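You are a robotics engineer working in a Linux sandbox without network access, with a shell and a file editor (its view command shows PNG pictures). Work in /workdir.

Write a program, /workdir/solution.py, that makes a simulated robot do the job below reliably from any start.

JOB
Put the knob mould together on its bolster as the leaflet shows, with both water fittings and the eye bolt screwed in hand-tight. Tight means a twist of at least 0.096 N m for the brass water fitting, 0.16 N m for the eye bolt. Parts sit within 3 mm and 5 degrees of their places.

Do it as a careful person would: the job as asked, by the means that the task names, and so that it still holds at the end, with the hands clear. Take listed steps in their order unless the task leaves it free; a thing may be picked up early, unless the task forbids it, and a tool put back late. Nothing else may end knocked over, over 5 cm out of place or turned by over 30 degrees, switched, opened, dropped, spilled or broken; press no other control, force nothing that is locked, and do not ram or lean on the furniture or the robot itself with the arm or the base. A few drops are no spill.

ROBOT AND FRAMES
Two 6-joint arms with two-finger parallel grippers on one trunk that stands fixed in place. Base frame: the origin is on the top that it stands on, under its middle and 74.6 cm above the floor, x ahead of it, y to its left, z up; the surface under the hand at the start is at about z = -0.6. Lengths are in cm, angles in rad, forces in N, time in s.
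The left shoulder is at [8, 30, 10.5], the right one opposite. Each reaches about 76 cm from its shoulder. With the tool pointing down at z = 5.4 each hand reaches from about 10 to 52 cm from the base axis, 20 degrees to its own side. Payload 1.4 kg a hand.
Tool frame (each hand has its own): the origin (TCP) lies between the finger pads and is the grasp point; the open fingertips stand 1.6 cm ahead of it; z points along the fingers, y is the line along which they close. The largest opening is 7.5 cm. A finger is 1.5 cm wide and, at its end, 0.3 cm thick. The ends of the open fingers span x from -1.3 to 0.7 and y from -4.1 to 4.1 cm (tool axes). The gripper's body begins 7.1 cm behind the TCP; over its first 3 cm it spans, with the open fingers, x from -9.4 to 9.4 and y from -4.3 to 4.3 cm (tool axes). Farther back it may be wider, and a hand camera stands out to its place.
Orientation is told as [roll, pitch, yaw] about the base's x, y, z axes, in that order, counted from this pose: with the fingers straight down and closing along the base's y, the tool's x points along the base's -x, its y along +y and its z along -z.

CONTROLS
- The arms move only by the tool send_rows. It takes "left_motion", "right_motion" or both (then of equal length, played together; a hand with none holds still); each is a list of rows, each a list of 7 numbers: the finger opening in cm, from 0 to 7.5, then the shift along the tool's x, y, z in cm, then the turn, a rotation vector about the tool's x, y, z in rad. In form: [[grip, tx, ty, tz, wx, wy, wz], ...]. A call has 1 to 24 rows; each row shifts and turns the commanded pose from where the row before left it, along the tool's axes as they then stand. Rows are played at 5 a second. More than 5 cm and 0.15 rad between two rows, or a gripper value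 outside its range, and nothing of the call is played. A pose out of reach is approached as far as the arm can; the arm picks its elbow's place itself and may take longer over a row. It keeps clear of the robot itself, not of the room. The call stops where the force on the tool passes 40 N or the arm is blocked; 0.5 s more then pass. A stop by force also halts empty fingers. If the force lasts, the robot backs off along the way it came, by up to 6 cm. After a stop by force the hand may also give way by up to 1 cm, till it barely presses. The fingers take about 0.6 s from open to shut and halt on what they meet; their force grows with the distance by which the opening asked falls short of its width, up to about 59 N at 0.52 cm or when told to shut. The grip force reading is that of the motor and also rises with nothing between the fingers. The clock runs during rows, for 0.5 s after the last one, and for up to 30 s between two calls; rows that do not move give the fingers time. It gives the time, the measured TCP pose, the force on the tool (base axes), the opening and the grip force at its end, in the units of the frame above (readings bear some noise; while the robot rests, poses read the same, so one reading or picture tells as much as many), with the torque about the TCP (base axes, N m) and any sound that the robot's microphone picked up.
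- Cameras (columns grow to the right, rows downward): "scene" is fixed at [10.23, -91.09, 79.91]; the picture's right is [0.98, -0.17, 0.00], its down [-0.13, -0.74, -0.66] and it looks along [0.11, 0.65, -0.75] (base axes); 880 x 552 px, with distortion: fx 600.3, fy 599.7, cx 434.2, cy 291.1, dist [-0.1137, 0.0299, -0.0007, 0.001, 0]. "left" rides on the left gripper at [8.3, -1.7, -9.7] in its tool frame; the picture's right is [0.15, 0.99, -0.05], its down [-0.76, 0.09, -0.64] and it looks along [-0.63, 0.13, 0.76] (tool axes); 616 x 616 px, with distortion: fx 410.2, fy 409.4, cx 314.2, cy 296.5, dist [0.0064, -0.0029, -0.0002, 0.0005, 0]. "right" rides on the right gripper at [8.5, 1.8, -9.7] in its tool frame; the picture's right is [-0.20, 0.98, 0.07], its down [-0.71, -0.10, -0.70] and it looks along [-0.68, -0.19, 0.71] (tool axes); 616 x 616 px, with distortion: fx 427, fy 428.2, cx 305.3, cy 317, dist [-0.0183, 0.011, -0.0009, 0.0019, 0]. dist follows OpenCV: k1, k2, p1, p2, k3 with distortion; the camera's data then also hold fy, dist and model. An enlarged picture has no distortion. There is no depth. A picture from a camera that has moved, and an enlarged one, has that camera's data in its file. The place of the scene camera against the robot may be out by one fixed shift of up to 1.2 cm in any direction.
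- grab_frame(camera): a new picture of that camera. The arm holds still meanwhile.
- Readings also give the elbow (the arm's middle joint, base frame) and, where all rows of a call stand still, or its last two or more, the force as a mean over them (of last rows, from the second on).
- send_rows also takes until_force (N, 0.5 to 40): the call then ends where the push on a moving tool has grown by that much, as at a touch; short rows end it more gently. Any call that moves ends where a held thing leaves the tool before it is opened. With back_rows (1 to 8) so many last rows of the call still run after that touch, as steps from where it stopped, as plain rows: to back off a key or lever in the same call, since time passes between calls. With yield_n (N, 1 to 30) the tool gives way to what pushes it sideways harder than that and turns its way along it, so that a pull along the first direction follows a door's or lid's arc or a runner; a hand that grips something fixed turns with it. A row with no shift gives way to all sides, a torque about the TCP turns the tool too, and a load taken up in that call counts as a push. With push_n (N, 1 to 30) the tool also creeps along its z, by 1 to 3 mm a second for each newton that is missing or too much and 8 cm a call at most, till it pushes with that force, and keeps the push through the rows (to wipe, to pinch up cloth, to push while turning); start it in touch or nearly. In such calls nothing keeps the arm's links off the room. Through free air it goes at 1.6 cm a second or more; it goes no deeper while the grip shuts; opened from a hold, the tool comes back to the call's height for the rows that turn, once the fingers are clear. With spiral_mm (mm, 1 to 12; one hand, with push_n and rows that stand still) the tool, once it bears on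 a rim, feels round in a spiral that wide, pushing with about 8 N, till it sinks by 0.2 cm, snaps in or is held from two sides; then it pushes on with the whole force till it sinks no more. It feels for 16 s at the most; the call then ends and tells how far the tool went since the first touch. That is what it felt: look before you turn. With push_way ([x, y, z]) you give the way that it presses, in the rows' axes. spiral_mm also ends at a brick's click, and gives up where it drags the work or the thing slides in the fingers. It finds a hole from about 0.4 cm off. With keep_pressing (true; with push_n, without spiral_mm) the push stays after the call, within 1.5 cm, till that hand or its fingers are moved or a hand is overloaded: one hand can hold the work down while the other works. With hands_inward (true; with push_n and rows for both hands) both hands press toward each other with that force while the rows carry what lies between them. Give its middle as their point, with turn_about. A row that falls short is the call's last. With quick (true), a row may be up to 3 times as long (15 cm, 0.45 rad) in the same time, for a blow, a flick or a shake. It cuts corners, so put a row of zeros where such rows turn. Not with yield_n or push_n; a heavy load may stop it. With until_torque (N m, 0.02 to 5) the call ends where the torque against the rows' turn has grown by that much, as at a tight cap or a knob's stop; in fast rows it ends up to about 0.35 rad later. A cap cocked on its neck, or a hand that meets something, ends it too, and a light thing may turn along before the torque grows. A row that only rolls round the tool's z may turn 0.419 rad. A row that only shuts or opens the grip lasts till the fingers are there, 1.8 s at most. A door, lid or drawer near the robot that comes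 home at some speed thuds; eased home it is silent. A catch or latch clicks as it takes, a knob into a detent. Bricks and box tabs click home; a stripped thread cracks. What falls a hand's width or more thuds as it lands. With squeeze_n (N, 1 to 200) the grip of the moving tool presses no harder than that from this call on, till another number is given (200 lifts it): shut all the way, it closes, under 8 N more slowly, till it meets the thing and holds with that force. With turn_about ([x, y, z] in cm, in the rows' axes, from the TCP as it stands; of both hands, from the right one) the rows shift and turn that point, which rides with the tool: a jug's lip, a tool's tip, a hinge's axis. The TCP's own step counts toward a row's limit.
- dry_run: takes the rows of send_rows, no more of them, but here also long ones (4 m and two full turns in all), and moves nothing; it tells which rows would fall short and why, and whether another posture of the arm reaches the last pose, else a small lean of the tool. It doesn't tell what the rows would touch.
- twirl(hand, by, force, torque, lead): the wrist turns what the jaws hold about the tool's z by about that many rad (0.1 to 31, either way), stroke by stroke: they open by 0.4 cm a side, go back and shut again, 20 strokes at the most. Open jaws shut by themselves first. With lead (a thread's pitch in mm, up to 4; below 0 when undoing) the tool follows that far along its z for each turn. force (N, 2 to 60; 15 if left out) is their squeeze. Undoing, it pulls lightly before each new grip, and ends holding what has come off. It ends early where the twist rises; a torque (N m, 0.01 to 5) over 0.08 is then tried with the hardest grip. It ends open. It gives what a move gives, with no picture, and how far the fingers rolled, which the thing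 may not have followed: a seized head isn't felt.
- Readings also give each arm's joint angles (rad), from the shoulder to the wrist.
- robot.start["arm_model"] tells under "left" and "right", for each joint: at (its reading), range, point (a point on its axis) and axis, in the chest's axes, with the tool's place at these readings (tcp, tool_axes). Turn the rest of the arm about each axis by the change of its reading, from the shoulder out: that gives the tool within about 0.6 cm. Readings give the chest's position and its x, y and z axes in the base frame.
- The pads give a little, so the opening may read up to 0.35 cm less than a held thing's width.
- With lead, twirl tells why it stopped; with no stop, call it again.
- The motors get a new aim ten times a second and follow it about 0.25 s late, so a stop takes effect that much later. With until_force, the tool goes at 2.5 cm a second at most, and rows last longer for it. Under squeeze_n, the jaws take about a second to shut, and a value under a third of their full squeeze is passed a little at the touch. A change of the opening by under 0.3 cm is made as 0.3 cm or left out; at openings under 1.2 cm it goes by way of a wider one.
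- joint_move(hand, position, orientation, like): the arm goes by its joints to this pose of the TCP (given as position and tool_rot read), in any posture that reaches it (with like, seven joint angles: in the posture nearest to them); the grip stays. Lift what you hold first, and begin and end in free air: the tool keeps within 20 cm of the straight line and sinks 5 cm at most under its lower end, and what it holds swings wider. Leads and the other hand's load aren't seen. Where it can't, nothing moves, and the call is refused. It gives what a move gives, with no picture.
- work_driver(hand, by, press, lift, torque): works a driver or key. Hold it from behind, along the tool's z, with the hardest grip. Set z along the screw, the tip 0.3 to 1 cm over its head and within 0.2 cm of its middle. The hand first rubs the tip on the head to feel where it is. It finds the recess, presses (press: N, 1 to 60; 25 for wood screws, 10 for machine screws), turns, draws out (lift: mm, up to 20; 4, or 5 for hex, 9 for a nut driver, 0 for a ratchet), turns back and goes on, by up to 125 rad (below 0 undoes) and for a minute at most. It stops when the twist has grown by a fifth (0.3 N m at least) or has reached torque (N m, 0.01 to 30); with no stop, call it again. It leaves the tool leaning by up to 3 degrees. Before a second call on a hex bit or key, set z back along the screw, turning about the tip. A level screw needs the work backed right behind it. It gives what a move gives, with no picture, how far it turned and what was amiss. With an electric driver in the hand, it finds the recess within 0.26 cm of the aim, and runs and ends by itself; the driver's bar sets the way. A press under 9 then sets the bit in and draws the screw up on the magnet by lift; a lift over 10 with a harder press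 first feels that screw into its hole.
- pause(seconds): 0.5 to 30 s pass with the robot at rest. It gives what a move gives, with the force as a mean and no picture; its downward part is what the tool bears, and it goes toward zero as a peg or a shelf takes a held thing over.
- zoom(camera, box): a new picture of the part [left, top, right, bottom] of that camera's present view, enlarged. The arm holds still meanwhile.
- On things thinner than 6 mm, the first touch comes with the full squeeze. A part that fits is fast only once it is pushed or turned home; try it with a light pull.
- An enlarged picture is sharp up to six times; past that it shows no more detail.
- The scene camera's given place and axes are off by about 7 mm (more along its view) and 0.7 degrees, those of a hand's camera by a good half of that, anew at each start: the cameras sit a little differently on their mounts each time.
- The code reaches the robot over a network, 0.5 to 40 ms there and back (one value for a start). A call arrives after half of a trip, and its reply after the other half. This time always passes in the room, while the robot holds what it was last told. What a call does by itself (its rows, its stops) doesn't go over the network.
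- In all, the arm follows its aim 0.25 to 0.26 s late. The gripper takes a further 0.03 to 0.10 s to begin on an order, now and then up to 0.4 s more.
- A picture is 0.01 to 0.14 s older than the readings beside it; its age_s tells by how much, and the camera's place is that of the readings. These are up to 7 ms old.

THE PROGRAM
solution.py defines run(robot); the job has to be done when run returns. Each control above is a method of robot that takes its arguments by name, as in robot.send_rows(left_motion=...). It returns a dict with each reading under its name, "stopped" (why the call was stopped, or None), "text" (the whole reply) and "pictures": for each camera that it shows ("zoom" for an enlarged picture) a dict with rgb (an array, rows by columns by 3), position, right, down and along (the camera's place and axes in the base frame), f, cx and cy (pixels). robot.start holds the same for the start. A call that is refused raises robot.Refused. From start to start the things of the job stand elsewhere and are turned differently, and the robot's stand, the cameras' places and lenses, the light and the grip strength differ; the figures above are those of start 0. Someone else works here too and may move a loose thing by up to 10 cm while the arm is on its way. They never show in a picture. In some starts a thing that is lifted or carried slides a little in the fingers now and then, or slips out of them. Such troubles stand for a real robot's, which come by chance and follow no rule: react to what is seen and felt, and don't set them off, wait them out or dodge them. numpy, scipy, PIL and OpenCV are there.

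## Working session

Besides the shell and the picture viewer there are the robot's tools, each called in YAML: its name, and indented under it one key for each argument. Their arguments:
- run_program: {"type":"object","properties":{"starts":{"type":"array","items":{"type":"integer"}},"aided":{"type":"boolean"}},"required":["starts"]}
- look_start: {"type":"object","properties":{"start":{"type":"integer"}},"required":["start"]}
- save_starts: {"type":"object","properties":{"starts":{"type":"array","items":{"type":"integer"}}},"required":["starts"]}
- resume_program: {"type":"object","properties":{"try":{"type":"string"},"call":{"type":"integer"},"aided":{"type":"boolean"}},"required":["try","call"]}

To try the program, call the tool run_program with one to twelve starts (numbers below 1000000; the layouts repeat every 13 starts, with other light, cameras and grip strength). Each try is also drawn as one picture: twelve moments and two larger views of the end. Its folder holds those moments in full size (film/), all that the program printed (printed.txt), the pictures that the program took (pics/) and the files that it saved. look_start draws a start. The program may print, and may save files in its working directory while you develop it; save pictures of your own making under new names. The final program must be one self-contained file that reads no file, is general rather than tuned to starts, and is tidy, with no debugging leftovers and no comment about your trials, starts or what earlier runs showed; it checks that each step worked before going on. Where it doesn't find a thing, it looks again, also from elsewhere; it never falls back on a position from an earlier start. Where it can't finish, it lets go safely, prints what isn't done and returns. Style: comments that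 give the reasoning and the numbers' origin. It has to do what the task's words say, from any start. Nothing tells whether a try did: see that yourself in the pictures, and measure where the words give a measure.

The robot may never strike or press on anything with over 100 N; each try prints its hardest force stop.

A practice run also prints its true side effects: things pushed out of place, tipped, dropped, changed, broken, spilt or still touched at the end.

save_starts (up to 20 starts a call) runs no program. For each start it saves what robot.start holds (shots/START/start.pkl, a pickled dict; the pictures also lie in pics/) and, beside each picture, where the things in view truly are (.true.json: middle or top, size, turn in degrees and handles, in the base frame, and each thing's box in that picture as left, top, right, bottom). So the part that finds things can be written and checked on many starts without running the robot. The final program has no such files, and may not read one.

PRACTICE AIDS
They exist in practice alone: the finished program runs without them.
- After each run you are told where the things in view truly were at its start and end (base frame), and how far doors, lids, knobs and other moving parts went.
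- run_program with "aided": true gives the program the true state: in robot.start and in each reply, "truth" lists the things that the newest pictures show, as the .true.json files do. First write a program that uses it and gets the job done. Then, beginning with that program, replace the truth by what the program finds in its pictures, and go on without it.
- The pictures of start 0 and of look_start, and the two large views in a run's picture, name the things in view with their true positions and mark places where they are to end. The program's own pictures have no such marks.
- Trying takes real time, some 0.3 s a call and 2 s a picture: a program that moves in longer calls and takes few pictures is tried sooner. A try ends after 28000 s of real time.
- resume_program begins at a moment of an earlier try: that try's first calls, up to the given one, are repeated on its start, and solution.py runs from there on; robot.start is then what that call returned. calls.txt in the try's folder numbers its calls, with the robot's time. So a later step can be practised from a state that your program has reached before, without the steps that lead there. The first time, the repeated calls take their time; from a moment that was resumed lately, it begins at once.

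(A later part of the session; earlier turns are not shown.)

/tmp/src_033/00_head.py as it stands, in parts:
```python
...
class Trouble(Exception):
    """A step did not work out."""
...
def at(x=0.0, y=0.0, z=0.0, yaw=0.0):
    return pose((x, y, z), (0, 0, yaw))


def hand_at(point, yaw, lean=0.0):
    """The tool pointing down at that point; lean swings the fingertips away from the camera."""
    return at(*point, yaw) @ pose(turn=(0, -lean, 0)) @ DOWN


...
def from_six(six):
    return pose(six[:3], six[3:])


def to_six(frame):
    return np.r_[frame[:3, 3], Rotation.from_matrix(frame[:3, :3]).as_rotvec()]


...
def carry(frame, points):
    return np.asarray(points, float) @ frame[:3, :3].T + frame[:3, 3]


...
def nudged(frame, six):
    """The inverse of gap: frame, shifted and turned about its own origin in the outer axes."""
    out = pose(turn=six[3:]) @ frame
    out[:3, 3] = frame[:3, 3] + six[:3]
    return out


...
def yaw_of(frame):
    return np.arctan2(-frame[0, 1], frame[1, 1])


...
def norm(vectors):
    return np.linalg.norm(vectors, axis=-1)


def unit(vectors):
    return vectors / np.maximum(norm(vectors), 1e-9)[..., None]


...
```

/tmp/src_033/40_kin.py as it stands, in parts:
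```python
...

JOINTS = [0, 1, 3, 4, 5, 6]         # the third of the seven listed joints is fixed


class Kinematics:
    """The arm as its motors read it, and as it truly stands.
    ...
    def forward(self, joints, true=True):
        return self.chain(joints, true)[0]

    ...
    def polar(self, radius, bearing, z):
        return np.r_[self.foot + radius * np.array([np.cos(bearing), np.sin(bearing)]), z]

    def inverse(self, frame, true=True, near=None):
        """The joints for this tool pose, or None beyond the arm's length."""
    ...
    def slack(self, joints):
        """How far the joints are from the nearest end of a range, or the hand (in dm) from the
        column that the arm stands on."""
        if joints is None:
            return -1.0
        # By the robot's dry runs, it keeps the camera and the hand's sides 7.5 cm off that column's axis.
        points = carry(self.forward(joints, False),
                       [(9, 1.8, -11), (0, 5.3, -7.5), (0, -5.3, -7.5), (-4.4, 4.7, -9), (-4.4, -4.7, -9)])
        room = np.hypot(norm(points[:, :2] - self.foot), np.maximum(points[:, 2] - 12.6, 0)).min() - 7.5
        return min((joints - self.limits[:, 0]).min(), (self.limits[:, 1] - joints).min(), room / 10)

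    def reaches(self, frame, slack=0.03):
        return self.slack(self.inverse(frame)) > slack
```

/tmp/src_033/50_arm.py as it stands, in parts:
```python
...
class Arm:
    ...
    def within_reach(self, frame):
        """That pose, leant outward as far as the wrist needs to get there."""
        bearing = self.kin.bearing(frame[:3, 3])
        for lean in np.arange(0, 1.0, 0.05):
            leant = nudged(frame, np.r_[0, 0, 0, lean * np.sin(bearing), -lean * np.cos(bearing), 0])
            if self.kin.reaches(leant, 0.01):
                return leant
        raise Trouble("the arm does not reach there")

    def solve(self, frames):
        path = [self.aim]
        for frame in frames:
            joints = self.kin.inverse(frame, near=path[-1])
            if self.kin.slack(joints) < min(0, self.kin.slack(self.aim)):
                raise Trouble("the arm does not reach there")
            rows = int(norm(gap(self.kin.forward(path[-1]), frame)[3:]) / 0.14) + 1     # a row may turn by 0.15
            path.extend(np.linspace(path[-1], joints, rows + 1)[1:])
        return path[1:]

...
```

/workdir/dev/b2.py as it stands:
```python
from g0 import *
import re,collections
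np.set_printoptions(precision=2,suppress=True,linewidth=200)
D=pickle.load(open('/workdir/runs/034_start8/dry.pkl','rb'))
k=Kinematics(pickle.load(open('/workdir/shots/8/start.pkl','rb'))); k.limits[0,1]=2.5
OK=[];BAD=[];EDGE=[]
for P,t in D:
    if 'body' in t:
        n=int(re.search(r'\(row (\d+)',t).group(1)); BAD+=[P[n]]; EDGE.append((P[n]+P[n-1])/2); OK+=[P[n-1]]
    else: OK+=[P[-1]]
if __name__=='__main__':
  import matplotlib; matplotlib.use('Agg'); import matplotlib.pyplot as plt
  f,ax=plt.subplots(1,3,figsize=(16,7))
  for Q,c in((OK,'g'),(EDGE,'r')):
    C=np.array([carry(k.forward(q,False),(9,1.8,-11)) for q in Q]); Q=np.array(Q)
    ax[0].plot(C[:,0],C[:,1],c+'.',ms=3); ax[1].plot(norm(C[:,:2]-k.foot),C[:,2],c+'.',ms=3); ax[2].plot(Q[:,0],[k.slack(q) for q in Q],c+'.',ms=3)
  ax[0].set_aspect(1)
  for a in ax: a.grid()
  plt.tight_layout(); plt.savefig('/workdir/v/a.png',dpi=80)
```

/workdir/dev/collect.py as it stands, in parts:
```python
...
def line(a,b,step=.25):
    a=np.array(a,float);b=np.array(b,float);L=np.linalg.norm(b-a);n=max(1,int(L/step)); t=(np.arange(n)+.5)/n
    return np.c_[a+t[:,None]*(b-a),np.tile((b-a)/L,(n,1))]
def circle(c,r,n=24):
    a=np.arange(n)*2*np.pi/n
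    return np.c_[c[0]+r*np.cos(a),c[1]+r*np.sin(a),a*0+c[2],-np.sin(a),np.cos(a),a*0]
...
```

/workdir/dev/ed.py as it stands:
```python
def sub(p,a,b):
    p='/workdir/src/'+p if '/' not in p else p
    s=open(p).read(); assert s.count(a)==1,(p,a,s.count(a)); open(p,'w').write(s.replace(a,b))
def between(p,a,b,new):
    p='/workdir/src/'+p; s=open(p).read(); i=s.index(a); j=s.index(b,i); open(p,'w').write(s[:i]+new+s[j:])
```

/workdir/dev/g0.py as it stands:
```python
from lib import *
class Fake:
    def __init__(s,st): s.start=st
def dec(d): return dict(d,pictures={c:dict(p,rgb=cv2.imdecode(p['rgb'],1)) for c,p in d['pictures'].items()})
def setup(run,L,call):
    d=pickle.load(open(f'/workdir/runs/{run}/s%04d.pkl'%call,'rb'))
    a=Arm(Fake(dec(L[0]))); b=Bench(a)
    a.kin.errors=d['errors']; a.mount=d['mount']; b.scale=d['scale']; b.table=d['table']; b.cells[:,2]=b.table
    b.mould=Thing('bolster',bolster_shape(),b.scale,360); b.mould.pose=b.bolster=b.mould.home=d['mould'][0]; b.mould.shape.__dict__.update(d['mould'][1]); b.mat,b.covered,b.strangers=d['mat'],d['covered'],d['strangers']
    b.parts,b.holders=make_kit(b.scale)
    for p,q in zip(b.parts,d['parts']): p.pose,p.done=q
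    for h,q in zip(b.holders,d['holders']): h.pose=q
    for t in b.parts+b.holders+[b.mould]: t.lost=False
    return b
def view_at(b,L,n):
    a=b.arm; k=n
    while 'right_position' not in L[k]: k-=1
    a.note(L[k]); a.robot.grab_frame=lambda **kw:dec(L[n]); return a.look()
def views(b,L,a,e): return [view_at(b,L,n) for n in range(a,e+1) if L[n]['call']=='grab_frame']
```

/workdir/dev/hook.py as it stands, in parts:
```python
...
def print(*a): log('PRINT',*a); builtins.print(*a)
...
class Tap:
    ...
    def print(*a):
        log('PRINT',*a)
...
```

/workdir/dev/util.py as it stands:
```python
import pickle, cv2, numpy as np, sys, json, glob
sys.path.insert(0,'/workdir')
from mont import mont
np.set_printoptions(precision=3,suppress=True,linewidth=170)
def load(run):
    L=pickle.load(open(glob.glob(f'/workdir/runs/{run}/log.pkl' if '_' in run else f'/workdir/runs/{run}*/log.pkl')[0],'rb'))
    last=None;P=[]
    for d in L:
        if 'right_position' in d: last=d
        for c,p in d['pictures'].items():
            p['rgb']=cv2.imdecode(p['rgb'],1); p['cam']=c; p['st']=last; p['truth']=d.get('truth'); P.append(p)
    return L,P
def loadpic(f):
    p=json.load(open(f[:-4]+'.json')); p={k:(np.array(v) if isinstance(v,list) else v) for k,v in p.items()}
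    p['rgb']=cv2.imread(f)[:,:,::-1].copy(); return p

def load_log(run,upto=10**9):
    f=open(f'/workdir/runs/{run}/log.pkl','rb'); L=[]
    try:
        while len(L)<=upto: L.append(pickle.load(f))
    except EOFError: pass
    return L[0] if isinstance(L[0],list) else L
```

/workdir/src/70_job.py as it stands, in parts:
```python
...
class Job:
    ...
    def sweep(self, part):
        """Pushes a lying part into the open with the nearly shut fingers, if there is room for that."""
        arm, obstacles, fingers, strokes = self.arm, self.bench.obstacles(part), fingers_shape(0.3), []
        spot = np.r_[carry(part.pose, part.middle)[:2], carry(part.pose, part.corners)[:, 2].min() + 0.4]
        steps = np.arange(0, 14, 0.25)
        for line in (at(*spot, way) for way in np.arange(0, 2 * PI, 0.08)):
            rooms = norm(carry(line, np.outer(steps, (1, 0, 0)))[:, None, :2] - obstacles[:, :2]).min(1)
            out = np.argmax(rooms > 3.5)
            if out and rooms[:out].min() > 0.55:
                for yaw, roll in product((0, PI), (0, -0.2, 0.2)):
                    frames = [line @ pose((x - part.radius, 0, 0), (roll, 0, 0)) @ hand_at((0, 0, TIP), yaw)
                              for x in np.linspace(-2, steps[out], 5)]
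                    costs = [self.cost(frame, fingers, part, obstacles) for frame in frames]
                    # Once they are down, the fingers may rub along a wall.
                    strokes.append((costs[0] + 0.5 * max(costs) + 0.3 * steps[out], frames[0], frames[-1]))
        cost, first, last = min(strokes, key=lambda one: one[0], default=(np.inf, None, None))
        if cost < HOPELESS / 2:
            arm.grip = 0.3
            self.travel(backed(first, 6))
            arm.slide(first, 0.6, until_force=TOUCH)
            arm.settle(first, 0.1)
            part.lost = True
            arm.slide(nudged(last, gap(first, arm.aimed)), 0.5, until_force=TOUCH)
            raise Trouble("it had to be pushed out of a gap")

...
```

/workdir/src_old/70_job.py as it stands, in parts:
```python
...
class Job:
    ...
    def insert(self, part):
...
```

View /workdir/v/a.png

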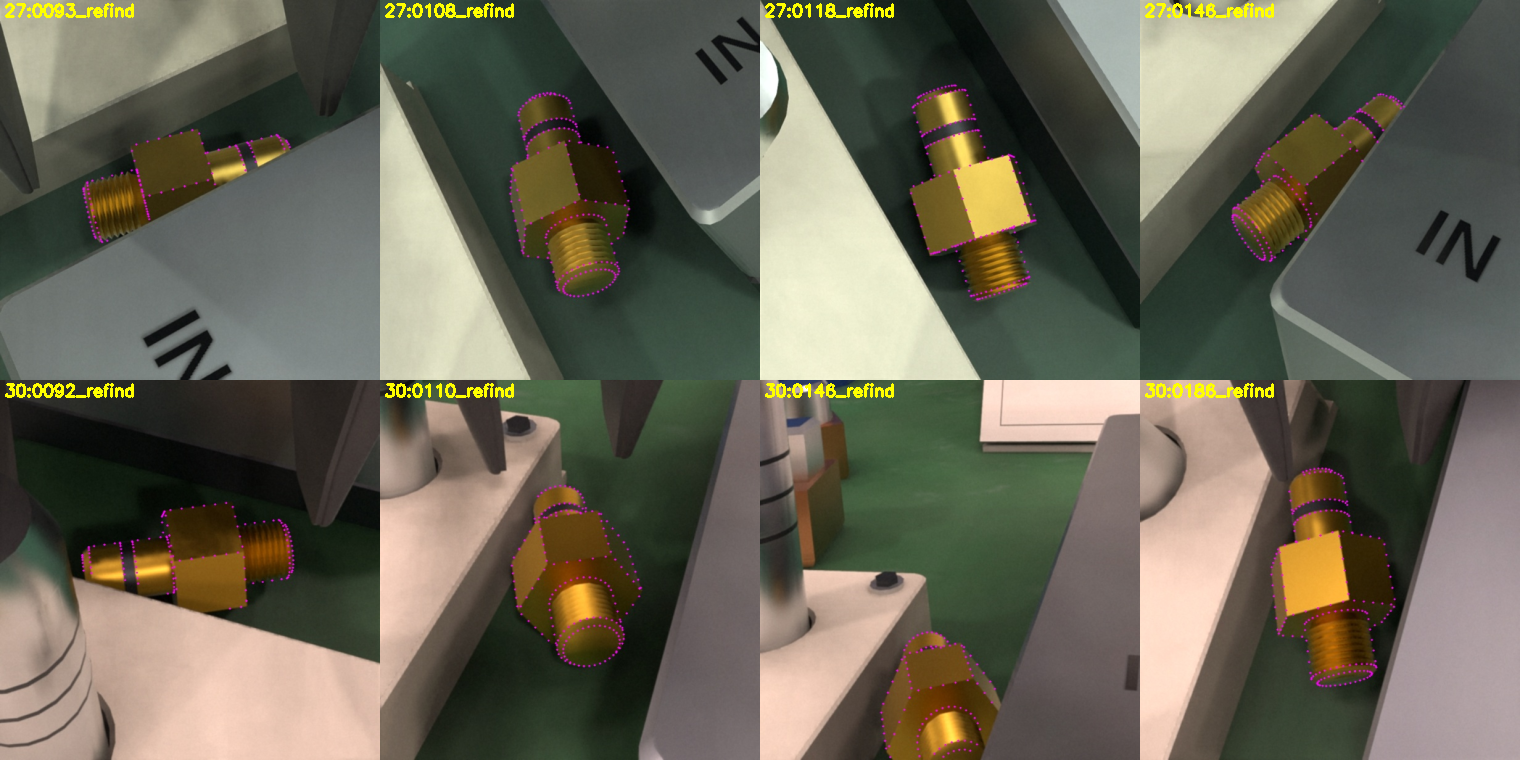

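```bash
cd /workdir/dev; python - <<'E'
s=open('b2.py').read(); s=s[:s.index("if __name__")]
s+='''if __name__=='__main__':
  im=np.full((520,1300,3),255,np.uint8)
  def plot(i,X,Y,c,xr,yr):
    for x in np.linspace(*xr,7)[:-1]: u=int(430*i+420*(x-xr[0])/(xr[1]-xr[0])); cv2.line(im,(u,0),(u,500),(220,220,220)); cv2.putText(im,'%.3g'%x,(u,515),0,.4,0)
    for y in np.linspace(*yr,7)[:-1]: v=int(500-500*(y-yr[0])/(yr[1]-yr[0])); cv2.line(im,(430*i,v),(430*i+420,v),(220,220,220)); cv2.putText(im,'%.2f'%y,(430*i,v),0,.4,0)
    for x,y in zip(X,Y): cv2.circle(im,(int(430*i+420*(x-xr[0])/(xr[1]-xr[0])),int(500-500*(y-yr[0])/(yr[1]-yr[0]))),2,c,-1)
  for Q,c in((OK,(0,170,0)),(EDGE,(0,0,255)),(pickle.load(open('b1.pkl','rb')),(255,0,0))):
    C=np.array([carry(k.forward(q,False),(9,1.8,-11)) for q in Q]); Q=np.array(Q)
    plot(0,C[:,0],C[:,1],c,(-16,32),(-50,10)); plot(1,norm(C[:,:2]-k.foot),C[:,2],c,(0,30),(0,30)); plot(2,Q[:,0],[k.slack(q) for q in Q],c,(-1.8,1.8),(-.2,.4))
  cv2.imwrite('/workdir/v/a.png',im)
'''
open('b2.py','w').write(s)
E
python b2.py
```

```text
(no output)
```

View /workdir/v/a.png

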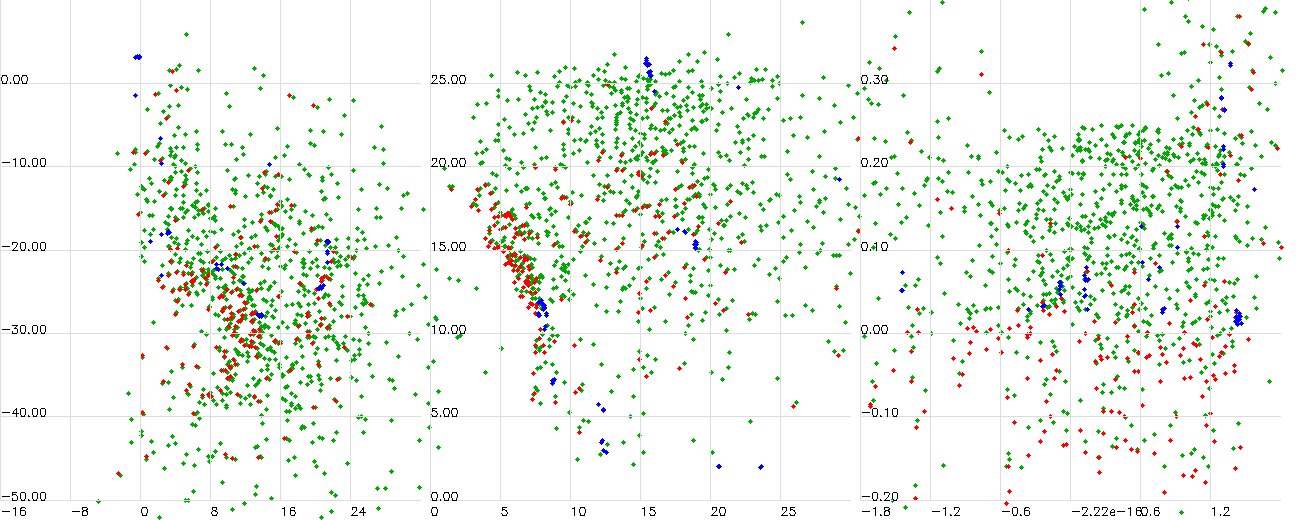

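```bash
cd /workdir/dev; python - <<'E'
from b2 import *
R=[q for q in EDGE if k.slack(q)>.05]
for q in sorted(R,key=lambda q:q[0]):
    T=k.forward(q,False); print(q,'%.2f'%k.slack(q),'tip',carry(T,(0,0,1.5)).round(0),'cam',carry(T,(9,1.8,-11)).round(0),'body',carry(T,(-7,0,-8)).round(0),'wrist',carry(T,(-6,0,-20)).round(0))
E
```

```text
[-1.51  0.08  2.41  1.04  1.14  0.22] 0.34 tip [ 15. -40.   1.] cam [ 13. -38.  16.] body [ 10. -50.   6.] wrist [  6. -54.  16.]
[-1.36 -0.07  2.22  1.31  1.43 -1.33] 0.23 tip [  7. -45.   4.] cam [ -2. -47.  16.] body [ 14. -49.  13.] wrist [ 12. -52.  25.]
[-1.13 -0.43  2.46  1.08  1.55 -0.9 ] 0.16 tip [  9. -43.   3.] cam [  0. -39.  15.] body [ 15. -45.  13.] wrist [ 14. -45.  25.]
[-1.01 -0.71  2.76  0.77  1.46  1.26] 0.15 tip [ 20. -40.   0.] cam [ 23. -32.  13.] body [ 13. -44.   9.] wrist [ 10. -40.  21.]
[-0.76 -0.11  2.37  1.18  1.78 -0.58] 0.31 tip [ 10. -42.   3.] cam [  6. -40.  18.] body [ 20. -43.  10.] wrist [ 23. -44.  21.]
[-0.61 -0.94  2.82  0.35  1.47 -0.41] 0.14 tip [ 25. -43.   5.] cam [ 11. -37.   6.] body [ 23. -40.  16.] wrist [ 14. -35.  23.]
[-0.53 -0.56  2.5   1.2   1.57  1.65] 0.10 tip [ 20. -33.   4.] cam [ 26. -27.  17.] body [ 16. -39.  14.] wrist [ 16. -38.  26.]
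[-0.23 -0.57  2.45  1.31  1.76 -1.36] 0.09 tip [ 15. -40.   7.] cam [ 11. -45.  21.] body [ 19. -32.  15.] wrist [ 19. -31.  27.]
[-0.17 -0.64  2.37  1.4   1.57 -1.59] 0.13 tip [ 17. -36.   8.] cam [ 14. -45.  21.] body [ 18. -29.  18.] wrist [ 18. -30.  30.]
[ 0.15 -0.6   2.46  1.29  1.57  1.53] 0.07 tip [ 17. -24.   6.] cam [ 17. -15.  18.] body [ 19. -31.  15.] wrist [ 18. -30.  27.]
[ 0.36 -0.58  2.49  1.23  1.57 -1.49] 0.06 tip [ 19. -30.   5.] cam [ 20. -39.  17.] body [ 17. -23.  14.] wrist [ 17. -24.  26.]
[ 0.48 -0.17  2.49  1.17  1.59  1.53] 0.21 tip [ 14. -21.   0.] cam [ 14. -11.  11.] body [ 20. -26.   9.] wrist [ 23. -23.  20.]
[ 0.55 -0.58  2.5   1.23  1.57 -1.6 ] 0.07 tip [ 19. -27.   4.] cam [ 23. -36.  17.] body [ 15. -21.  14.] wrist [ 16. -22.  26.]
[ 0.61 -0.39  2.61  0.91  2.11  0.87] 0.21 tip [ 20. -28.   0.] cam [  9. -20.   7.] body [ 23. -25.  11.] wrist [ 19. -20.  21.]
[ 0.74 -0.62  2.37  1.4   1.51  1.38] 0.08 tip [ 10. -19.   8.] cam [  5. -12.  21.] body [ 16. -23.  17.] wrist [ 16. -23.  29.]
[ 0.84 -0.45  2.54  1.05  1.57  1.39] 0.19 tip [ 12. -17.   2.] cam [  5. -10.  14.] body [ 18. -20.  11.] wrist [ 17. -20.  23.]
[ 0.92 -0.97  2.92  0.11  1.58  0.  ] 0.13 tip [ 22. -10.   6.] cam [ 11. -21.   4.] body [ 19. -14.  17.] wrist [ 12. -22.  22.]
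[ 0.96 -0.18  2.3   1.31  1.4  -1.05] 0.22 tip [ 13. -21.   5.] cam [ 19. -28.  17.] body [ 13. -13.  14.] wrist [ 17. -12.  25.]
[ 1.07 -0.71  2.73  0.78  1.6   1.64] 0.26 tip [ 11. -12.   1.] cam [ 2. -9. 14.] body [ 15. -18.  10.] wrist [ 12. -21.  21.]
[ 1.1  -0.42  2.53  1.07  1.39 -1.81] 0.24 tip [ 14. -17.   1.] cam [ 24. -21.  12.] body [  9. -15.  12.] wrist [ 12. -16.  23.]
[ 1.14 -0.26  2.37  1.13  1.47  0.82] 0.35 tip [  7. -15.   4.] cam [ -0. -16.  18.] body [ 15. -13.  12.] wrist [ 16. -12.  24.]
[ 1.15 -0.75  2.69  0.9   1.71 -1.14] 0.06 tip [ 18. -19.   2.] cam [ 19. -30.  14.] body [ 11. -16.  11.] wrist [  9. -19.  23.]
[ 1.15 -0.44  2.5   1.07  1.57 -1.09] 0.12 tip [ 15. -19.   3.] cam [ 19. -28.  15.] body [ 11. -14.  12.] wrist [ 11. -15.  24.]
[ 1.18 -0.13  2.31  1.26  1.46 -1.24] 0.27 tip [ 13. -19.   3.] cam [ 21. -23.  16.] body [ 10. -12.  12.] wrist [ 13. -10.  24.]
[ 1.19 -0.08  2.23  1.31  1.65  1.35] 0.22 tip [  9. -15.   4.] cam [ 1. -8. 15.] body [ 16. -13.  13.] wrist [16. -9. 25.]
[ 1.29 -0.43  2.52  1.05  1.57 -1.31] 0.19 tip [ 14. -18.   2.] cam [ 21. -24.  15.] body [  8. -14.  12.] wrist [  9. -15.  24.]
[1.29 0.14 2.06 1.12 2.01 1.58] 0.41 tip [16. -8.  2.] cam [ 4. -1.  9.] body [19. -6. 13.] wrist [14. -3. 23.]
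[1.3  0.37 1.82 1.2  1.72 1.07] 0.34 tip [12. -4.  1.] cam [ 2. -1. 13.] body [18.  0. 10.] wrist [16.  3. 22.]
[ 1.31 -0.18  2.45  1.05  1.74 -0.73] 0.27 tip [ 15. -20.   2.] cam [ 16. -26.  16.] body [ 11. -12.   9.] wrist [ 10. -10.  21.]
[ 1.33 -0.54  2.45  1.22  1.57 -1.32] 0.06 tip [ 13. -19.   5.] cam [ 20. -25.  18.] body [  7. -15.  15.] wrist [  8. -16.  27.]
[ 1.37 -0.1   2.27  1.32  1.88  1.66] 0.21 tip [ 10. -16.   3.] cam [-1. -8. 11.] body [ 14. -14.  14.] wrist [11. -9. 24.]
[ 1.44 -0.32  2.42  1.04  1.57 -0.64] 0.18 tip [ 10. -16.   3.] cam [ 13. -25.  15.] body [  7. -10.  12.] wrist [  8. -11.  24.]
[ 1.45 -0.06  2.31  0.95  2.3   1.68] 0.38 tip [17. -9.  2.] cam [ 3. -4.  6.] body [16. -9. 14.] wrist [ 8. -7. 22.]
[1.47 0.15 2.08 1.06 2.32 1.82] 0.24 tip [18. -5.  3.] cam [4. 1. 6.] body [16. -4. 15.] wrist [ 8. -2. 23.]
[ 1.53  0.34  1.94  1.19  1.9  -0.73] 0.35 tip [16. -8.  3.] cam [ 16. -11.  18.] body [ 8. -0.  8.] wrist [ 5.  3. 19.]
[ 1.56  0.45  1.84  1.24  1.85 -1.3 ] 0.29 tip [15. -4.  1.] cam [20. -3. 16.] body [6. 0. 7.] wrist [ 4.  5. 18.]
[ 1.56 -0.06  2.21  0.83  1.86 -0.71] 0.70 tip [14. -6.  4.] cam [ 15. -15.  16.] body [ 7. -1. 13.] wrist [ 4. -4. 24.]
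[ 1.58  0.25  2.21  1.22  1.69 -0.8 ] 0.31 tip [ 11. -17.   1.] cam [ 15. -17.  16.] body [ 5. -8.  6.] wrist [ 4. -3. 17.]
[ 1.65  0.41  1.77  1.43  2.01 -1.25] 0.11 tip [15. -4.  7.] cam [17. -1. 22.] body [ 5. -0. 11.] wrist [ 0.  4. 21.]
[ 1.78 -0.13  2.1   1.31  2.07 -0.57] 0.22 tip [ 13. -11.  11.] cam [ 11. -19.  25.] body [ 4. -6. 17.] wrist [-1. -7. 28.]
[ 1.81 -0.45  2.52  1.42  2.74  1.67] 0.10 tip [ 18. -18.  10.] cam [  4. -20.   6.] body [ 12. -16.  20.] wrist [  0. -18.  24.]
```

View /workdir/start0/pics/000_scene.png

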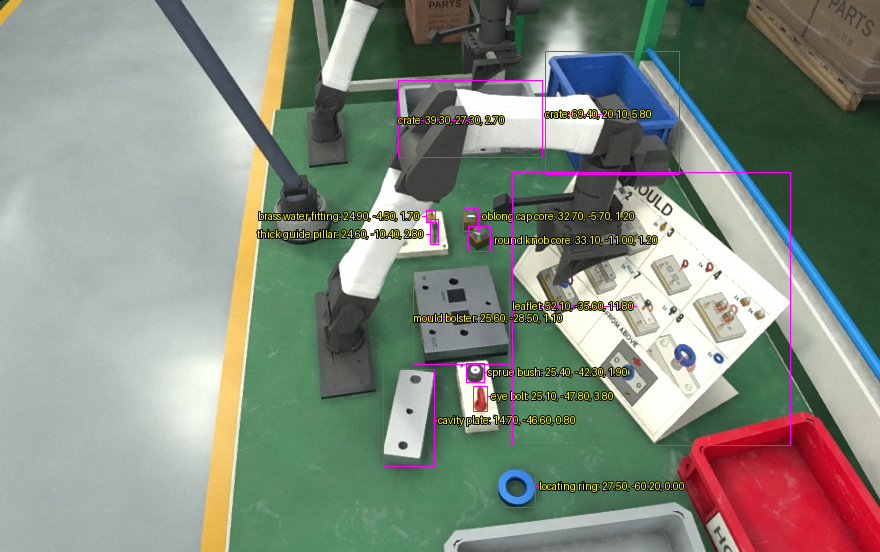

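```bash
cd /workdir; python - <<'E'
import sys; sys.path.insert(0,'dev')
from ed import *
between('40_kin.py','''        """How far the joints are from the nearest''',"    def reaches",'''        """How far the joints are from the nearest end of a range, or the hand (in dm) from the robot's body."""
        if joints is None:
            return -1.0
        # By the robot's dry runs, it keeps the hand's corners 7.5 cm off the axis of the arm's column,
        # 8.5 off the middle of the plate under that, and 6 off the post between the arms.
        points = carry(self.forward(joints, False), HAND_CORNERS)
        x, y, z = (points - (*self.foot, 0)).T
        room = np.min([norm(np.c_[x, y, (z - 12.6).clip(0)]) - 7.5, norm(np.c_[x, y - y.clip(-8, 8), z]) - 8.5,
                       norm(points[:, :2]) - 6])
        return min((joints - self.limits[:, 0]).min(), (self.limits[:, 1] - joints).min(), room / 10)

''')
sub('40_kin.py',"is fixed\n","""is fixed
# The camera and the sides of the gripper's body, in the tool's frame.
HAND_CORNERS = [(9, 1.8, -11), (9.5, 3, -12.5), (0, 5.3, -7.5), (0, -5.3, -7.5), (-4.4, 4.7, -9), (-4.4, -4.7, -9)]
""")
between('50_arm.py','''        """That pose, leant outward''','''        raise Trouble("the arm does not reach there")

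    def solve''','''        """That pose, or the nearest that the arm reaches: leant outward, turned, or shifted outward."""
        x, y = unit(frame[:2, 3] - self.kin.foot)
        ways = np.array([(0, 0, 0, y, -x, 0), (0, 0, 0, 0, 0, 0.5), (0, 0, 0, 0, 0, -0.5), (6 * x, 6 * y, 0, 0, 0, 0)])
        for size, way in product(np.arange(0, 1.0, 0.05), ways):
            if self.kin.reaches(nudged(frame, size * way), 0.01):
                return nudged(frame, size * way)
''')
sub('50_arm.py',"if self.kin.slack(joints) < min(0, self.kin.slack(self.aim)):","if self.kin.slack(joints) < min(0, self.kin.slack(self.aim) - 0.01):")
E
cd dev; python - <<'E'
from b2 import *
import lib
real=pickle.load(open('b1.pkl','rb'))
H=lib.HAND_CORNERS
for c,s in(((9,1.8,-11),5.3),((9.5,3,-12.5),5.3),((9.5,3,-12.5),6.2),((8,3,-13),6.2),((10,1.8,-12),6.2),((9,3.5,-12),6.2),((9,0,-12),6.2),((8.5,2.5,-12.5),6.2)):
    H[1]=c; H[2]=(0,s,-7.5); H[3]=(0,-s,-7.5)
    f=lambda Q:np.array([k.slack(q) for q in Q if q[0]<1.4])
    print(c,s,'edge>.03',(f(EDGE)>.03).sum(),'ok<-.03',(f(OK)<-.03).sum(),'real>.02',(f(real)>.02).sum(),len(f(real)))
E
cat > p4.py <<'E'
from g0 import *
run='033_start27'; L=load_log(run,1); b=setup(run,L,219); j=Job.__new__(Job); j.arm=b.arm; j.kin=b.kin; j.bench=b; j.shunned=[]; p=b.parts[1]
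p.pose=from_six(np.array([25.642,-11.027,0.209,0.947,-1.575,-1.552])); p.fallen=True
c=j.cost; R=[]
j.cost=lambda f,*a:(R.append((f,c(f,*a))),R[-1][1])[1]
j.travel=lambda f:(_ for _ in ()).throw(Trouble('GO %s'%to_six(f)))
try: j.sweep(p)
except Trouble as e: print(e)
for i in range(0,len(R),5):
    C=np.array([r[1] for r in R[i:i+5]])
    if C.min()<1e9: print(R[i][0][:2,3].round(1),R[i+4][0][:2,3].round(1),'%.1f %.1f'%(yaw_of(R[i][0]),R[i][0][2,1]),C.round())
E
python p4.py | head -40
```

```text
(9, 1.8, -11) 5.3 edge>.03 30 ok<-.03 88 real>.02 27 49
(9.5, 3, -12.5) 5.3 edge>.03 28 ok<-.03 111 real>.02 26 49
(9.5, 3, -12.5) 6.2 edge>.03 19 ok<-.03 150 real>.02 15 49
(8, 3, -13) 6.2 edge>.03 20 ok<-.03 134 real>.02 16 49
(10, 1.8, -12) 6.2 edge>.03 20 ok<-.03 152 real>.02 5 49
(9, 3.5, -12) 6.2 edge>.03 19 ok<-.03 153 real>.02 16 49
(9, 0, -12) 6.2 edge>.03 21 ok<-.03 141 real>.02 0 49
(8.5, 2.5, -12.5) 6.2 edge>.03 20 ok<-.03 133 real>.02 14 49
[ 20.2 -10.2] [ 35.2 -10.2] -0.0 0.0 [106. 106.   3.   3.   3.]
[20.2 -9.9] [35.2 -9.9] -0.0 -0.2 [176. 176.   4.   1.   4.]
[ 20.2 -10.5] [ 35.2 -10.5] -0.0 0.2 [175.  69.  70.  70.   4.]
[ 20.2 -10.2] [ 35.2 -10.2] 3.1 0.0 [ 4. inf inf inf inf]
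[20.2 -9.9] [35.2 -9.9] 3.1 0.2 [169.  inf  inf  inf  inf]
[ 20.2 -10.5] [34.1 -9.4] 0.1 0.0 [106. 106. 106.   1.   1.]
[ 20.2 -10.2] [34.1 -9.1] 0.1 -0.2 [176. 176. 168.   1.   2.]
[ 20.2 -10.8] [34.2 -9.6] 0.1 0.2 [174.  69.  67.   6.   5.]
[ 20.2 -10.2] [34.1 -9.1] -3.1 0.2 [109.  inf  inf  inf  inf]
[ 20.2 -10.8] [32.6 -8.8] 0.2 0.0 [166. 106. 106.   1.   0.]
[ 20.2 -10.5] [32.5 -8.5] 0.2 -0.2 [175. 175. 175.   3.   1.]
[ 20.3 -11.1] [32.6 -9.1] 0.2 0.2 [173.  70.  67.   4.   3.]
[ 20.3 -11.1] [29.7 -8.8] 0.2 0.0 [169. 166. 106. 106.   1.]
[ 20.2 -10.8] [29.7 -8.5] 0.2 -0.2 [175. 175. 175. 171.   3.]
[ 20.3 -11.4] [29.8 -9.1] 0.2 0.2 [173.  72.  67.   5.   3.]
[ 20.4 -11.4] [29.6 -8.3] 0.3 0.0 [172. 166. 106. 167.   2.]
[ 20.3 -11.1] [29.5 -8. ] 0.3 -0.2 [175. 175. 175. 174.   3.]
[ 20.4 -11.7] [29.7 -8.6] 0.3 0.2 [173.  73.  66.  66.   2.]
[ 27.9 -10.6] [14.5 -9.2] 3.0 0.0 [inf inf  4.  6. inf]
[ 27.9 -10.9] [14.4 -9.5] 3.0 -0.2 [ inf  inf 177.   5.  inf]
[ 27.9 -10.3] [14.5 -8.9] 3.0 0.2 [ inf 177. 174. 172.  inf]
[ 27.9 -10.6] [14.5 -9.2] -0.1 0.0 [ 68. 106. 106. 106.   5.]
[ 27.9 -10.9] [14.4 -9.5] -0.1 0.2 [ 73.  72. 176. 176. 116.]
[ 27.9 -10.3] [14.5 -8.9] -0.1 -0.2 [  4. 176. 176. 177.  inf]
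[ 27.9 -10.3] [ 14.7 -10. ] 3.1 0.0 [inf inf  4.  2. inf]
[ 27.9 -10.5] [ 14.7 -10.3] 3.1 -0.2 [inf inf inf  6.  2.]
[ 27.9 -10. ] [14.7 -9.7] 3.1 0.2 [ inf  inf 170. 170.  inf]
[ 27.9 -10.3] [ 14.7 -10. ] -0.0 0.0 [  4. 106. 106. 106.   4.]
[ 27.9 -10.5] [ 14.7 -10.3] -0.0 0.2 [ 71.  70. 175. 175. 115.]
[ 27.9 -10. ] [14.7 -9.7] -0.0 -0.2 [  3. 176. 176. 176. 169.]
[27.9 -9.9] [ 15.4 -10.7] -3.1 0.0 [inf inf inf  5.  1.]
[ 27.9 -10.2] [ 15.4 -11. ] -3.1 -0.2 [inf inf inf inf  2.]
[27.9 -9.7] [ 15.4 -10.4] -3.1 0.2 [ inf  inf  inf 109.  inf]
[27.9 -9.9] [ 15.4 -10.7] 0.1 0.0 [  2. 106. 106. 106. 106.]
[ 27.9 -10.2] [ 15.4 -11. ] 0.1 0.2 [ 68.  69. 172. 174. 174.]
[27.9 -9.7] [ 15.4 -10.4] 0.1 -0.2 [  4. 176. 176. 176. 108.]
[27.9 -9.6] [ 16.2 -11.3] -3.0 0.0 [inf inf inf inf  1.]
[27.8 -9.3] [ 16.2 -11. ] -3.0 0.2 [inf inf inf inf  2.]
[27.9 -9.6] [ 16.2 -11.3] 0.1 0.0 [  3. 106. 106. 167. 167.]
[27.9 -9.9] [ 16.3 -11.5] 0.1 0.2 [ 66.  69.  71. 174. 174.]
```

```bash
cd /workdir/dev; python - <<'E'
from b2 import *
import lib
H=lib.HAND_CORNERS
for c,s in(((9,1.8,-11),5.3),((9,0,-12),5.3),((9,0,-12),5.8),((9,0,-12),6.2)):
  H[1]=c; H[2]=(0,s,-7.5); H[3]=(0,-s,-7.5); print(c,s)
  for r in(12.5,13.1,14,15):
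    for z in (5,7): print(' ',r,z,''.join('#' if (x:=k.slack(k.inverse(hand_at(k.polar(r,0,z),a),False)))>.05 else '+' if x>.03 else '.' for a in np.arange(-2.1,2.11,.1)),end='')
    print()
E
cd ..; python - <<'E'
import json,glob,numpy as np
for s in range(13):
    for f in glob.glob(f'shots/{s}/pics/*scene.true.json'):
        d=json.load(open(f)); d=d if isinstance(d,list) else d.get('things',d)
        for t in d:
            if t['name']=='mould bolster':
                a=np.radians(t['yaw']); R=np.array([[np.cos(a),-np.sin(a)],[np.sin(a),np.cos(a)]]); sc=(t['size'][0]+t['size'][1])/32
                print(s,[round(float(np.linalg.norm(t['centre'][:2]+R@(x*sc,-5.2*sc)-(6,-30))),1) for x in(-5,5)],end='; ')
E
```

```text
(9, 1.8, -11) 5.3
  12.5 5 .........+#######+...........+###+.........  12.5 7 ..+......##########.........######......+..
  13.1 5 ..+#++++##########...........######++++#+..  13.1 7 .##################+.......+##############.
  14 5 +##################.........##############+  14 7 ####################+.....#################
  15 5 ####################.......################  15 7 #######################+###################
(9, 0, -12) 5.3
  12.5 5 .........+######.............+###+.........  12.5 7 ..+......#########+.........######......+..
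  13.1 5 ..+#++++#########............######++++#+..  13.1 7 .##################+.......+##############.
  14 5 +#################..........##############+  14 7 ####################+.....#################
  15 5 ###################........################  15 7 #######################+###################
(9, 0, -12) 5.8
  12.5 5 ...........#####.............+##...........  12.5 7 ..........########+.........#####..........
  13.1 5 ..+......+#######............####+......+..  13.1 7 .##+....+##########+.......+######+....+##.
  14 5 +#################..........##############+  14 7 ####################+.....#################
  15 5 ###################........################  15 7 #######################+###################
(9, 0, -12) 6.2
  12.5 5 ...........#####.............+##...........  12.5 7 ...........#######+.........####...........
  13.1 5 ..........#######............####..........  13.1 7 .#.......+#########+.......+#####+.......#.
  14 5 +###++++##########..........#######++++###+  14 7 ####################+.....#################
  15 5 ###################........################  15 7 #######################+###################
0 [16.1, 14.7]; 1 [21.1, 16.2]; 2 [20.6, 17.8]; 3 [25.2, 20.3]; 4 [20.3, 16.8]; 5 [24.0, 20.8]; 6 [22.4, 23.8]; 7 [18.7, 16.2]; 9 [24.6, 23.6]; 10 [26.2, 23.5]; 11 [26.7, 23.2]; 12 [18.8, 15.3]; 
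```

```bash
cd /workdir; python - <<'E'
import sys; sys.path.insert(0,'dev')
from ed import *
sub('40_kin.py',"(9.5, 3, -12.5), (0, 5.3, -7.5), (0, -5.3, -7.5)","(9, 0, -12), (0, 6.2, -7.5), (0, -6.2, -7.5)")
sub('70_job.py',"""        spot = np.r_[carry(part.pose, part.middle)[:2], carry(part.pose, part.corners)[:, 2].min() + 0.4]
        steps = np.arange(0, 14, 0.25)
        for line in (at(*spot, way) for""","""        steps = np.arange(0, 14, 0.25)
        for line in (at(*carry(part.pose, part.middle), way) for""")
E
cd dev; python p4.py | grep -v "1[01][0-9]\.\|inf\|1[67][0-9]\." | head; cd ..; rm -rf /tmp/src_035; cp -r src /tmp/src_035; dev/mk.sh - - "drop_test(['IN','OUT','eye','thin'],near=3.5,only=True)"
```

```text
GO [27.905 -9.943  7.636  0.092 -3.14  -0.   ]
[ 20.2 -10.2] [ 35.2 -10.2] -0.0 0.0 [2. 2. 2. 2. 3.]
[ 20.2 -10.5] [34.1 -9.4] 0.1 0.0 [3. 2. 2. 1. 1.]
[ 20.2 -10.8] [32.6 -8.8] 0.2 0.0 [66.  3.  2.  1.  0.]
[ 20.3 -11.1] [29.7 -8.8] 0.2 0.0 [67.  4.  3.  4.  1.]
[ 20.4 -11.4] [29.6 -8.3] 0.3 0.0 [68.  5.  3. 67.  1.]
[ 27.9 -10.6] [14.5 -9.2] -0.1 0.0 [66.  4.  2.  4.  3.]
[ 27.9 -10.3] [ 14.7 -10. ] -0.0 0.0 [3. 2. 2. 2. 3.]
[27.9 -9.9] [ 15.4 -10.7] 0.1 0.0 [1. 2. 2. 3. 2.]
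[27.9 -9.6] [ 16.2 -11.3] 0.1 0.0 [2. 2. 4. 5. 5.]
```

run_program:
  starts: [27,30,14,17,1]
  aided: true

```text
start 27: the program ran to its end; ended at 946 s after 563 calls; force stops 0; side effects: none; picture: runs/035_start27/film.png
truly, at the start (base frame, cm): thick guide pillar middle [25.8, -5.3, 2.9], turned -89.0 degrees; thin guide pillar middle [19.4, -5.4, 2.5], turned -89.0 degrees; round knob core middle [38.3, -2.0, 1.2], turned -85.0 degrees; oblong cap core middle [32.3, 0.2, 1.2], turned -36.0 degrees; cavity plate middle [19.6, -45.5, 0.7], turned -83.0 degrees; sprue bush middle [28.5, -36.6, 1.9], turned -89.0 degrees; locating ring middle [29.4, -50.0, -0.1], turned -76.0 degrees; brass water fitting middle [25.7, 1.1, 1.7], turned -89.0 degrees; brass water fitting middle [19.4, 1.0, 1.7], turned -89.0 degrees; eye bolt middle [28.6, -42.6, 4.0], turned -89.0 degrees; crate middle [37.2, 32.1, 2.7], turned -7.0 degrees; crate middle [34.4, -74.8, 2.7], turned -11.0 degrees; crate middle [65.4, 29.8, 5.2], turned -100.0 degrees; mould bolster middle [27.3, -21.1, 1.0], turned -89.0 degrees
truly, at the end (base frame, cm): thick guide pillar middle [25.8, -5.3, 2.9], turned -89.0 degrees; thin guide pillar middle [27.4, -27.3, 3.6], turned 117.0 degrees; round knob core middle [38.3, -2.0, 1.2], turned -85.0 degrees; oblong cap core middle [32.3, 0.2, 1.2], turned -36.0 degrees; cavity plate middle [19.6, -45.5, 0.7], turned -83.0 degrees; sprue bush middle [28.5, -36.6, 1.9], turned -89.0 degrees; locating ring middle [29.4, -50.0, -0.1], turned -76.0 degrees; brass water fitting middle [21.8, -26.5, 4.2], turned 150.0 degrees; brass water fitting middle [21.7, -15.8, 4.1], turned -134.0 degrees; eye bolt middle [32.9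, -21.0, 5.3], turned -96.0 degrees; crate middle [37.2, 32.1, 2.7], turned -7.0 degrees; mould bolster middle [27.3, -21.1, 1.0], turned -89.0 degrees; crate middle [65.4, 29.8, 5.2], turned -100.0 degrees; leaflet middle [56.6, -29.1, 12.7], turned -88.0 degrees

start 30: the program ran to its end; ended at 1078 s after 649 calls; force stops 0; side effects: none; picture: runs/035_start30/film.png
truly, at the start (base frame, cm): thick guide pillar middle [26.3, -7.4, 3.5], turned -88.0 degrees; thin guide pillar middle [19.9, -7.5, 3.1], turned -88.0 degrees; round knob core middle [40.9, 0.3, 1.8], turned -53.0 degrees; oblong cap core middle [33.9, -2.9, 1.8], turned 11.0 degrees; cavity plate middle [17.4, -50.9, 1.3], turned -88.0 degrees; sprue bush middle [29.6, -38.6, 2.5], turned -88.0 degrees; locating ring middle [37.4, -53.0, 0.5], turned -107.0 degrees; brass water fitting middle [26.1, -1.0, 2.3], turned -88.0 degrees; brass water fitting middle [19.7, -1.2, 2.3], turned -88.0 degrees; eye bolt middle [29.8, -44.6, 4.6], turned -88.0 degrees; crate middle [37.5, 32.5, 3.5], turned 4.0 degrees; leaflet middle [52.4, -27.5, 12.7], turned -93.0 degrees; mould bolster middle [28.1, -23.1, 1.7], turned -88.0 degrees; crate middle [66.5, 25.2, 5.6], turned -80.0 degrees; crate middle [39.1, -72.1, 3.5], turned 179.0 degrees
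truly, at the end (base frame, cm): thick guide pillar middle [26.3, -7.4, 3.5], turned -88.0 degrees; thin guide pillar middle [28.3, -29.3, 4.2], turned 148.0 degrees; round knob core middle [40.9, 0.3, 1.8], turned -53.0 degrees; oblong cap core middle [33.9, -2.9, 1.8], turned 11.0 degrees; cavity plate middle [17.4, -50.9, 1.3], turned -88.0 degrees; sprue bush middle [29.6, -38.6, 2.5], turned -88.0 degrees; locating ring middle [37.4, -53.0, 0.5], turned -107.0 degrees; brass water fitting middle [22.8, -28.6, 4.7], turned 79.0 degrees; brass water fitting middle [22.4, -18.0, 4.7], turned 153.0 degrees; eye bolt middle [33.6, -23.0, 5.8], turned -104.0 degrees; crate middle [37.5, 32.5, 3.5], turned 4.0 degrees; mould bolster middle [28.1, -23.1, 1.7], turned -88.0 degrees; leaflet middle [52.4, -27.5, 12.7], turned -93.0 degrees; crate middle [66.5, 25.2, 5.6], turned -80.0 degrees

start 14: the program ran to its end; ended at 994 s after 694 calls; force stops 0; side effects: none; picture: runs/035_start14/film.png
truly, at the start (base frame, cm): thick guide pillar middle [25.8, -5.3, 2.9], turned -89.0 degrees; thin guide pillar middle [19.4, -5.4, 2.5], turned -89.0 degrees; round knob core middle [38.3, -2.0, 1.2], turned -85.0 degrees; oblong cap core middle [32.3, 0.2, 1.2], turned -36.0 degrees; cavity plate middle [19.6, -45.5, 0.7], turned -83.0 degrees; sprue bush middle [28.5, -36.6, 1.9], turned -89.0 degrees; locating ring middle [29.4, -50.0, -0.1], turned -76.0 degrees; brass water fitting middle [25.7, 1.1, 1.7], turned -89.0 degrees; brass water fitting middle [19.4, 1.0, 1.7], turned -89.0 degrees; eye bolt middle [28.6, -42.6, 4.0], turned -89.0 degrees; crate middle [37.2, 32.1, 2.7], turned -7.0 degrees; crate middle [34.4, -74.8,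 2.7], turned -11.0 degrees; crate middle [65.4, 29.8, 5.2], turned -100.0 degrees; mould bolster middle [27.3, -21.1, 1.0], turned -89.0 degrees
truly, at the end (base frame, cm): thick guide pillar middle [25.8, -5.3, 2.9], turned -89.0 degrees; thin guide pillar middle [27.4, -27.3, 3.6], turned 137.0 degrees; round knob core middle [38.3, -2.0, 1.2], turned -85.0 degrees; oblong cap core middle [32.3, 0.2, 1.2], turned -36.0 degrees; cavity plate middle [19.6, -45.5, 0.7], turned -83.0 degrees; sprue bush middle [28.5, -36.6, 1.9], turned -89.0 degrees; locating ring middle [29.4, -50.0, -0.1], turned -76.0 degrees; brass water fitting middle [21.7, -15.8, 4.2], turned 119.0 degrees; eye bolt middle [32.9, -21.0, 5.3], turned -96.0 degrees; crate middle [37.2, 32.1, 2.7], turned -7.0 degrees; mould bolster middle [27.3, -21.1, 1.0], turned -89.0 degrees; crate middle [65.4, 29.8, 5.2], turned -100.0 degrees; leaflet middle [56.6, -29.1, 12.7], turned -88.0 degrees
FAILED budget

start 17: the program ran to its end; ended at 1117 s after 641 calls; force stops 0; side effects: none; picture: runs/035_start17/film.png
truly, at the start (base frame, cm): thick guide pillar middle [26.3, -7.4, 3.5], turned -88.0 degrees; thin guide pillar middle [19.9, -7.5, 3.1], turned -88.0 degrees; round knob core middle [40.9, 0.3, 1.8], turned -53.0 degrees; oblong cap core middle [33.9, -2.9, 1.8], turned 11.0 degrees; cavity plate middle [17.4, -50.9, 1.3], turned -88.0 degrees; sprue bush middle [29.6, -38.6, 2.5], turned -88.0 degrees; locating ring middle [37.4, -53.0, 0.5], turned -107.0 degrees; brass water fitting middle [26.1, -1.0, 2.3], turned -88.0 degrees; brass water fitting middle [19.7, -1.2, 2.3], turned -88.0 degrees; eye bolt middle [29.8, -44.6, 4.6], turned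 -88.0 degrees; crate middle [37.5, 32.5, 3.5], turned 4.0 degrees; leaflet middle [52.4, -27.5, 12.7], turned -93.0 degrees; mould bolster middle [28.1, -23.1, 1.7], turned -88.0 degrees; crate middle [66.5, 25.2, 5.6], turned -80.0 degrees; crate middle [39.1, -72.1, 3.5], turned 179.0 degrees
truly, at the end (base frame, cm): thin guide pillar middle [28.3, -29.3, 4.2], turned -172.0 degrees; cavity plate middle [17.4, -50.9, 1.3], turned -88.0 degrees; sprue bush middle [29.6, -38.6, 2.5], turned -88.0 degrees; locating ring middle [37.4, -53.0, 0.5], turned -107.0 degrees; brass water fitting middle [22.4, -18.0, 4.7], turned -85.0 degrees; brass water fitting middle [22.8, -28.6, 4.7], turned 80.0 degrees; eye bolt middle [33.6, -23.0, 5.8], turned -104.0 degrees; crate middle [37.5, 32.5, 3.5], turned 4.0 degrees; mould bolster middle [28.1, -23.1, 1.7], turned -88.0 degrees; leaflet middle [52.4, -27.5, 12.7], turned -93.0 degrees; crate middle [66.5, 25.2, 5.6], turned -80.0 degrees

start 1: the program ran to its end; ended at 1416 s after 745 calls; force stops 0; side effects: none; picture: runs/035_start1/film.png
truly, at the start (base frame, cm): thick guide pillar middle [25.8, -5.3, 2.9], turned -89.0 degrees; thin guide pillar middle [19.4, -5.4, 2.5], turned -89.0 degrees; round knob core middle [38.3, -2.0, 1.2], turned -85.0 degrees; oblong cap core middle [32.3, 0.2, 1.2], turned -36.0 degrees; cavity plate middle [19.6, -45.5, 0.7], turned -83.0 degrees; sprue bush middle [28.5, -36.6, 1.9], turned -89.0 degrees; locating ring middle [29.4, -50.0, -0.1], turned -76.0 degrees; brass water fitting middle [25.7, 1.1, 1.7], turned -89.0 degrees; brass water fitting middle [19.4, 1.0, 1.7], turned -89.0 degrees; eye bolt middle [28.6, -42.6, 4.0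], turned -89.0 degrees; crate middle [37.2, 32.1, 2.7], turned -7.0 degrees; crate middle [34.4, -74.8, 2.7], turned -11.0 degrees; crate middle [65.4, 29.8, 5.2], turned -100.0 degrees; mould bolster middle [27.3, -21.1, 1.0], turned -89.0 degrees
truly, at the end (base frame, cm): thick guide pillar middle [25.8, -5.3, 2.9], turned -89.0 degrees; thin guide pillar middle [27.4, -27.3, 3.6], turned 140.0 degrees; round knob core middle [38.3, -2.0, 1.2], turned -85.0 degrees; oblong cap core middle [32.3, 0.2, 1.2], turned -36.0 degrees; cavity plate middle [19.6, -45.5, 0.7], turned -83.0 degrees; sprue bush middle [28.5, -36.6, 1.9], turned -89.0 degrees; locating ring middle [29.4, -50.0, -0.1], turned -76.0 degrees; brass water fitting middle [21.8, -26.5, 4.2], turned 170.0 degrees; brass water fitting middle [21.7, -15.8, 4.2], turned -74.0 degrees; eye bolt middle [32.9, -21.0, 5.3], turned -96.0 degrees; crate middle [37.2, 32.1, 2.7], turned -7.0 degrees; mould bolster middle [27.3, -21.1, 1.0], turned -89.0 degrees; crate middle [65.4, 29.8, 5.2], turned -100.0 degrees; leaflet middle [56.6, -29.1, 12.7], turned -88.0 degrees
```

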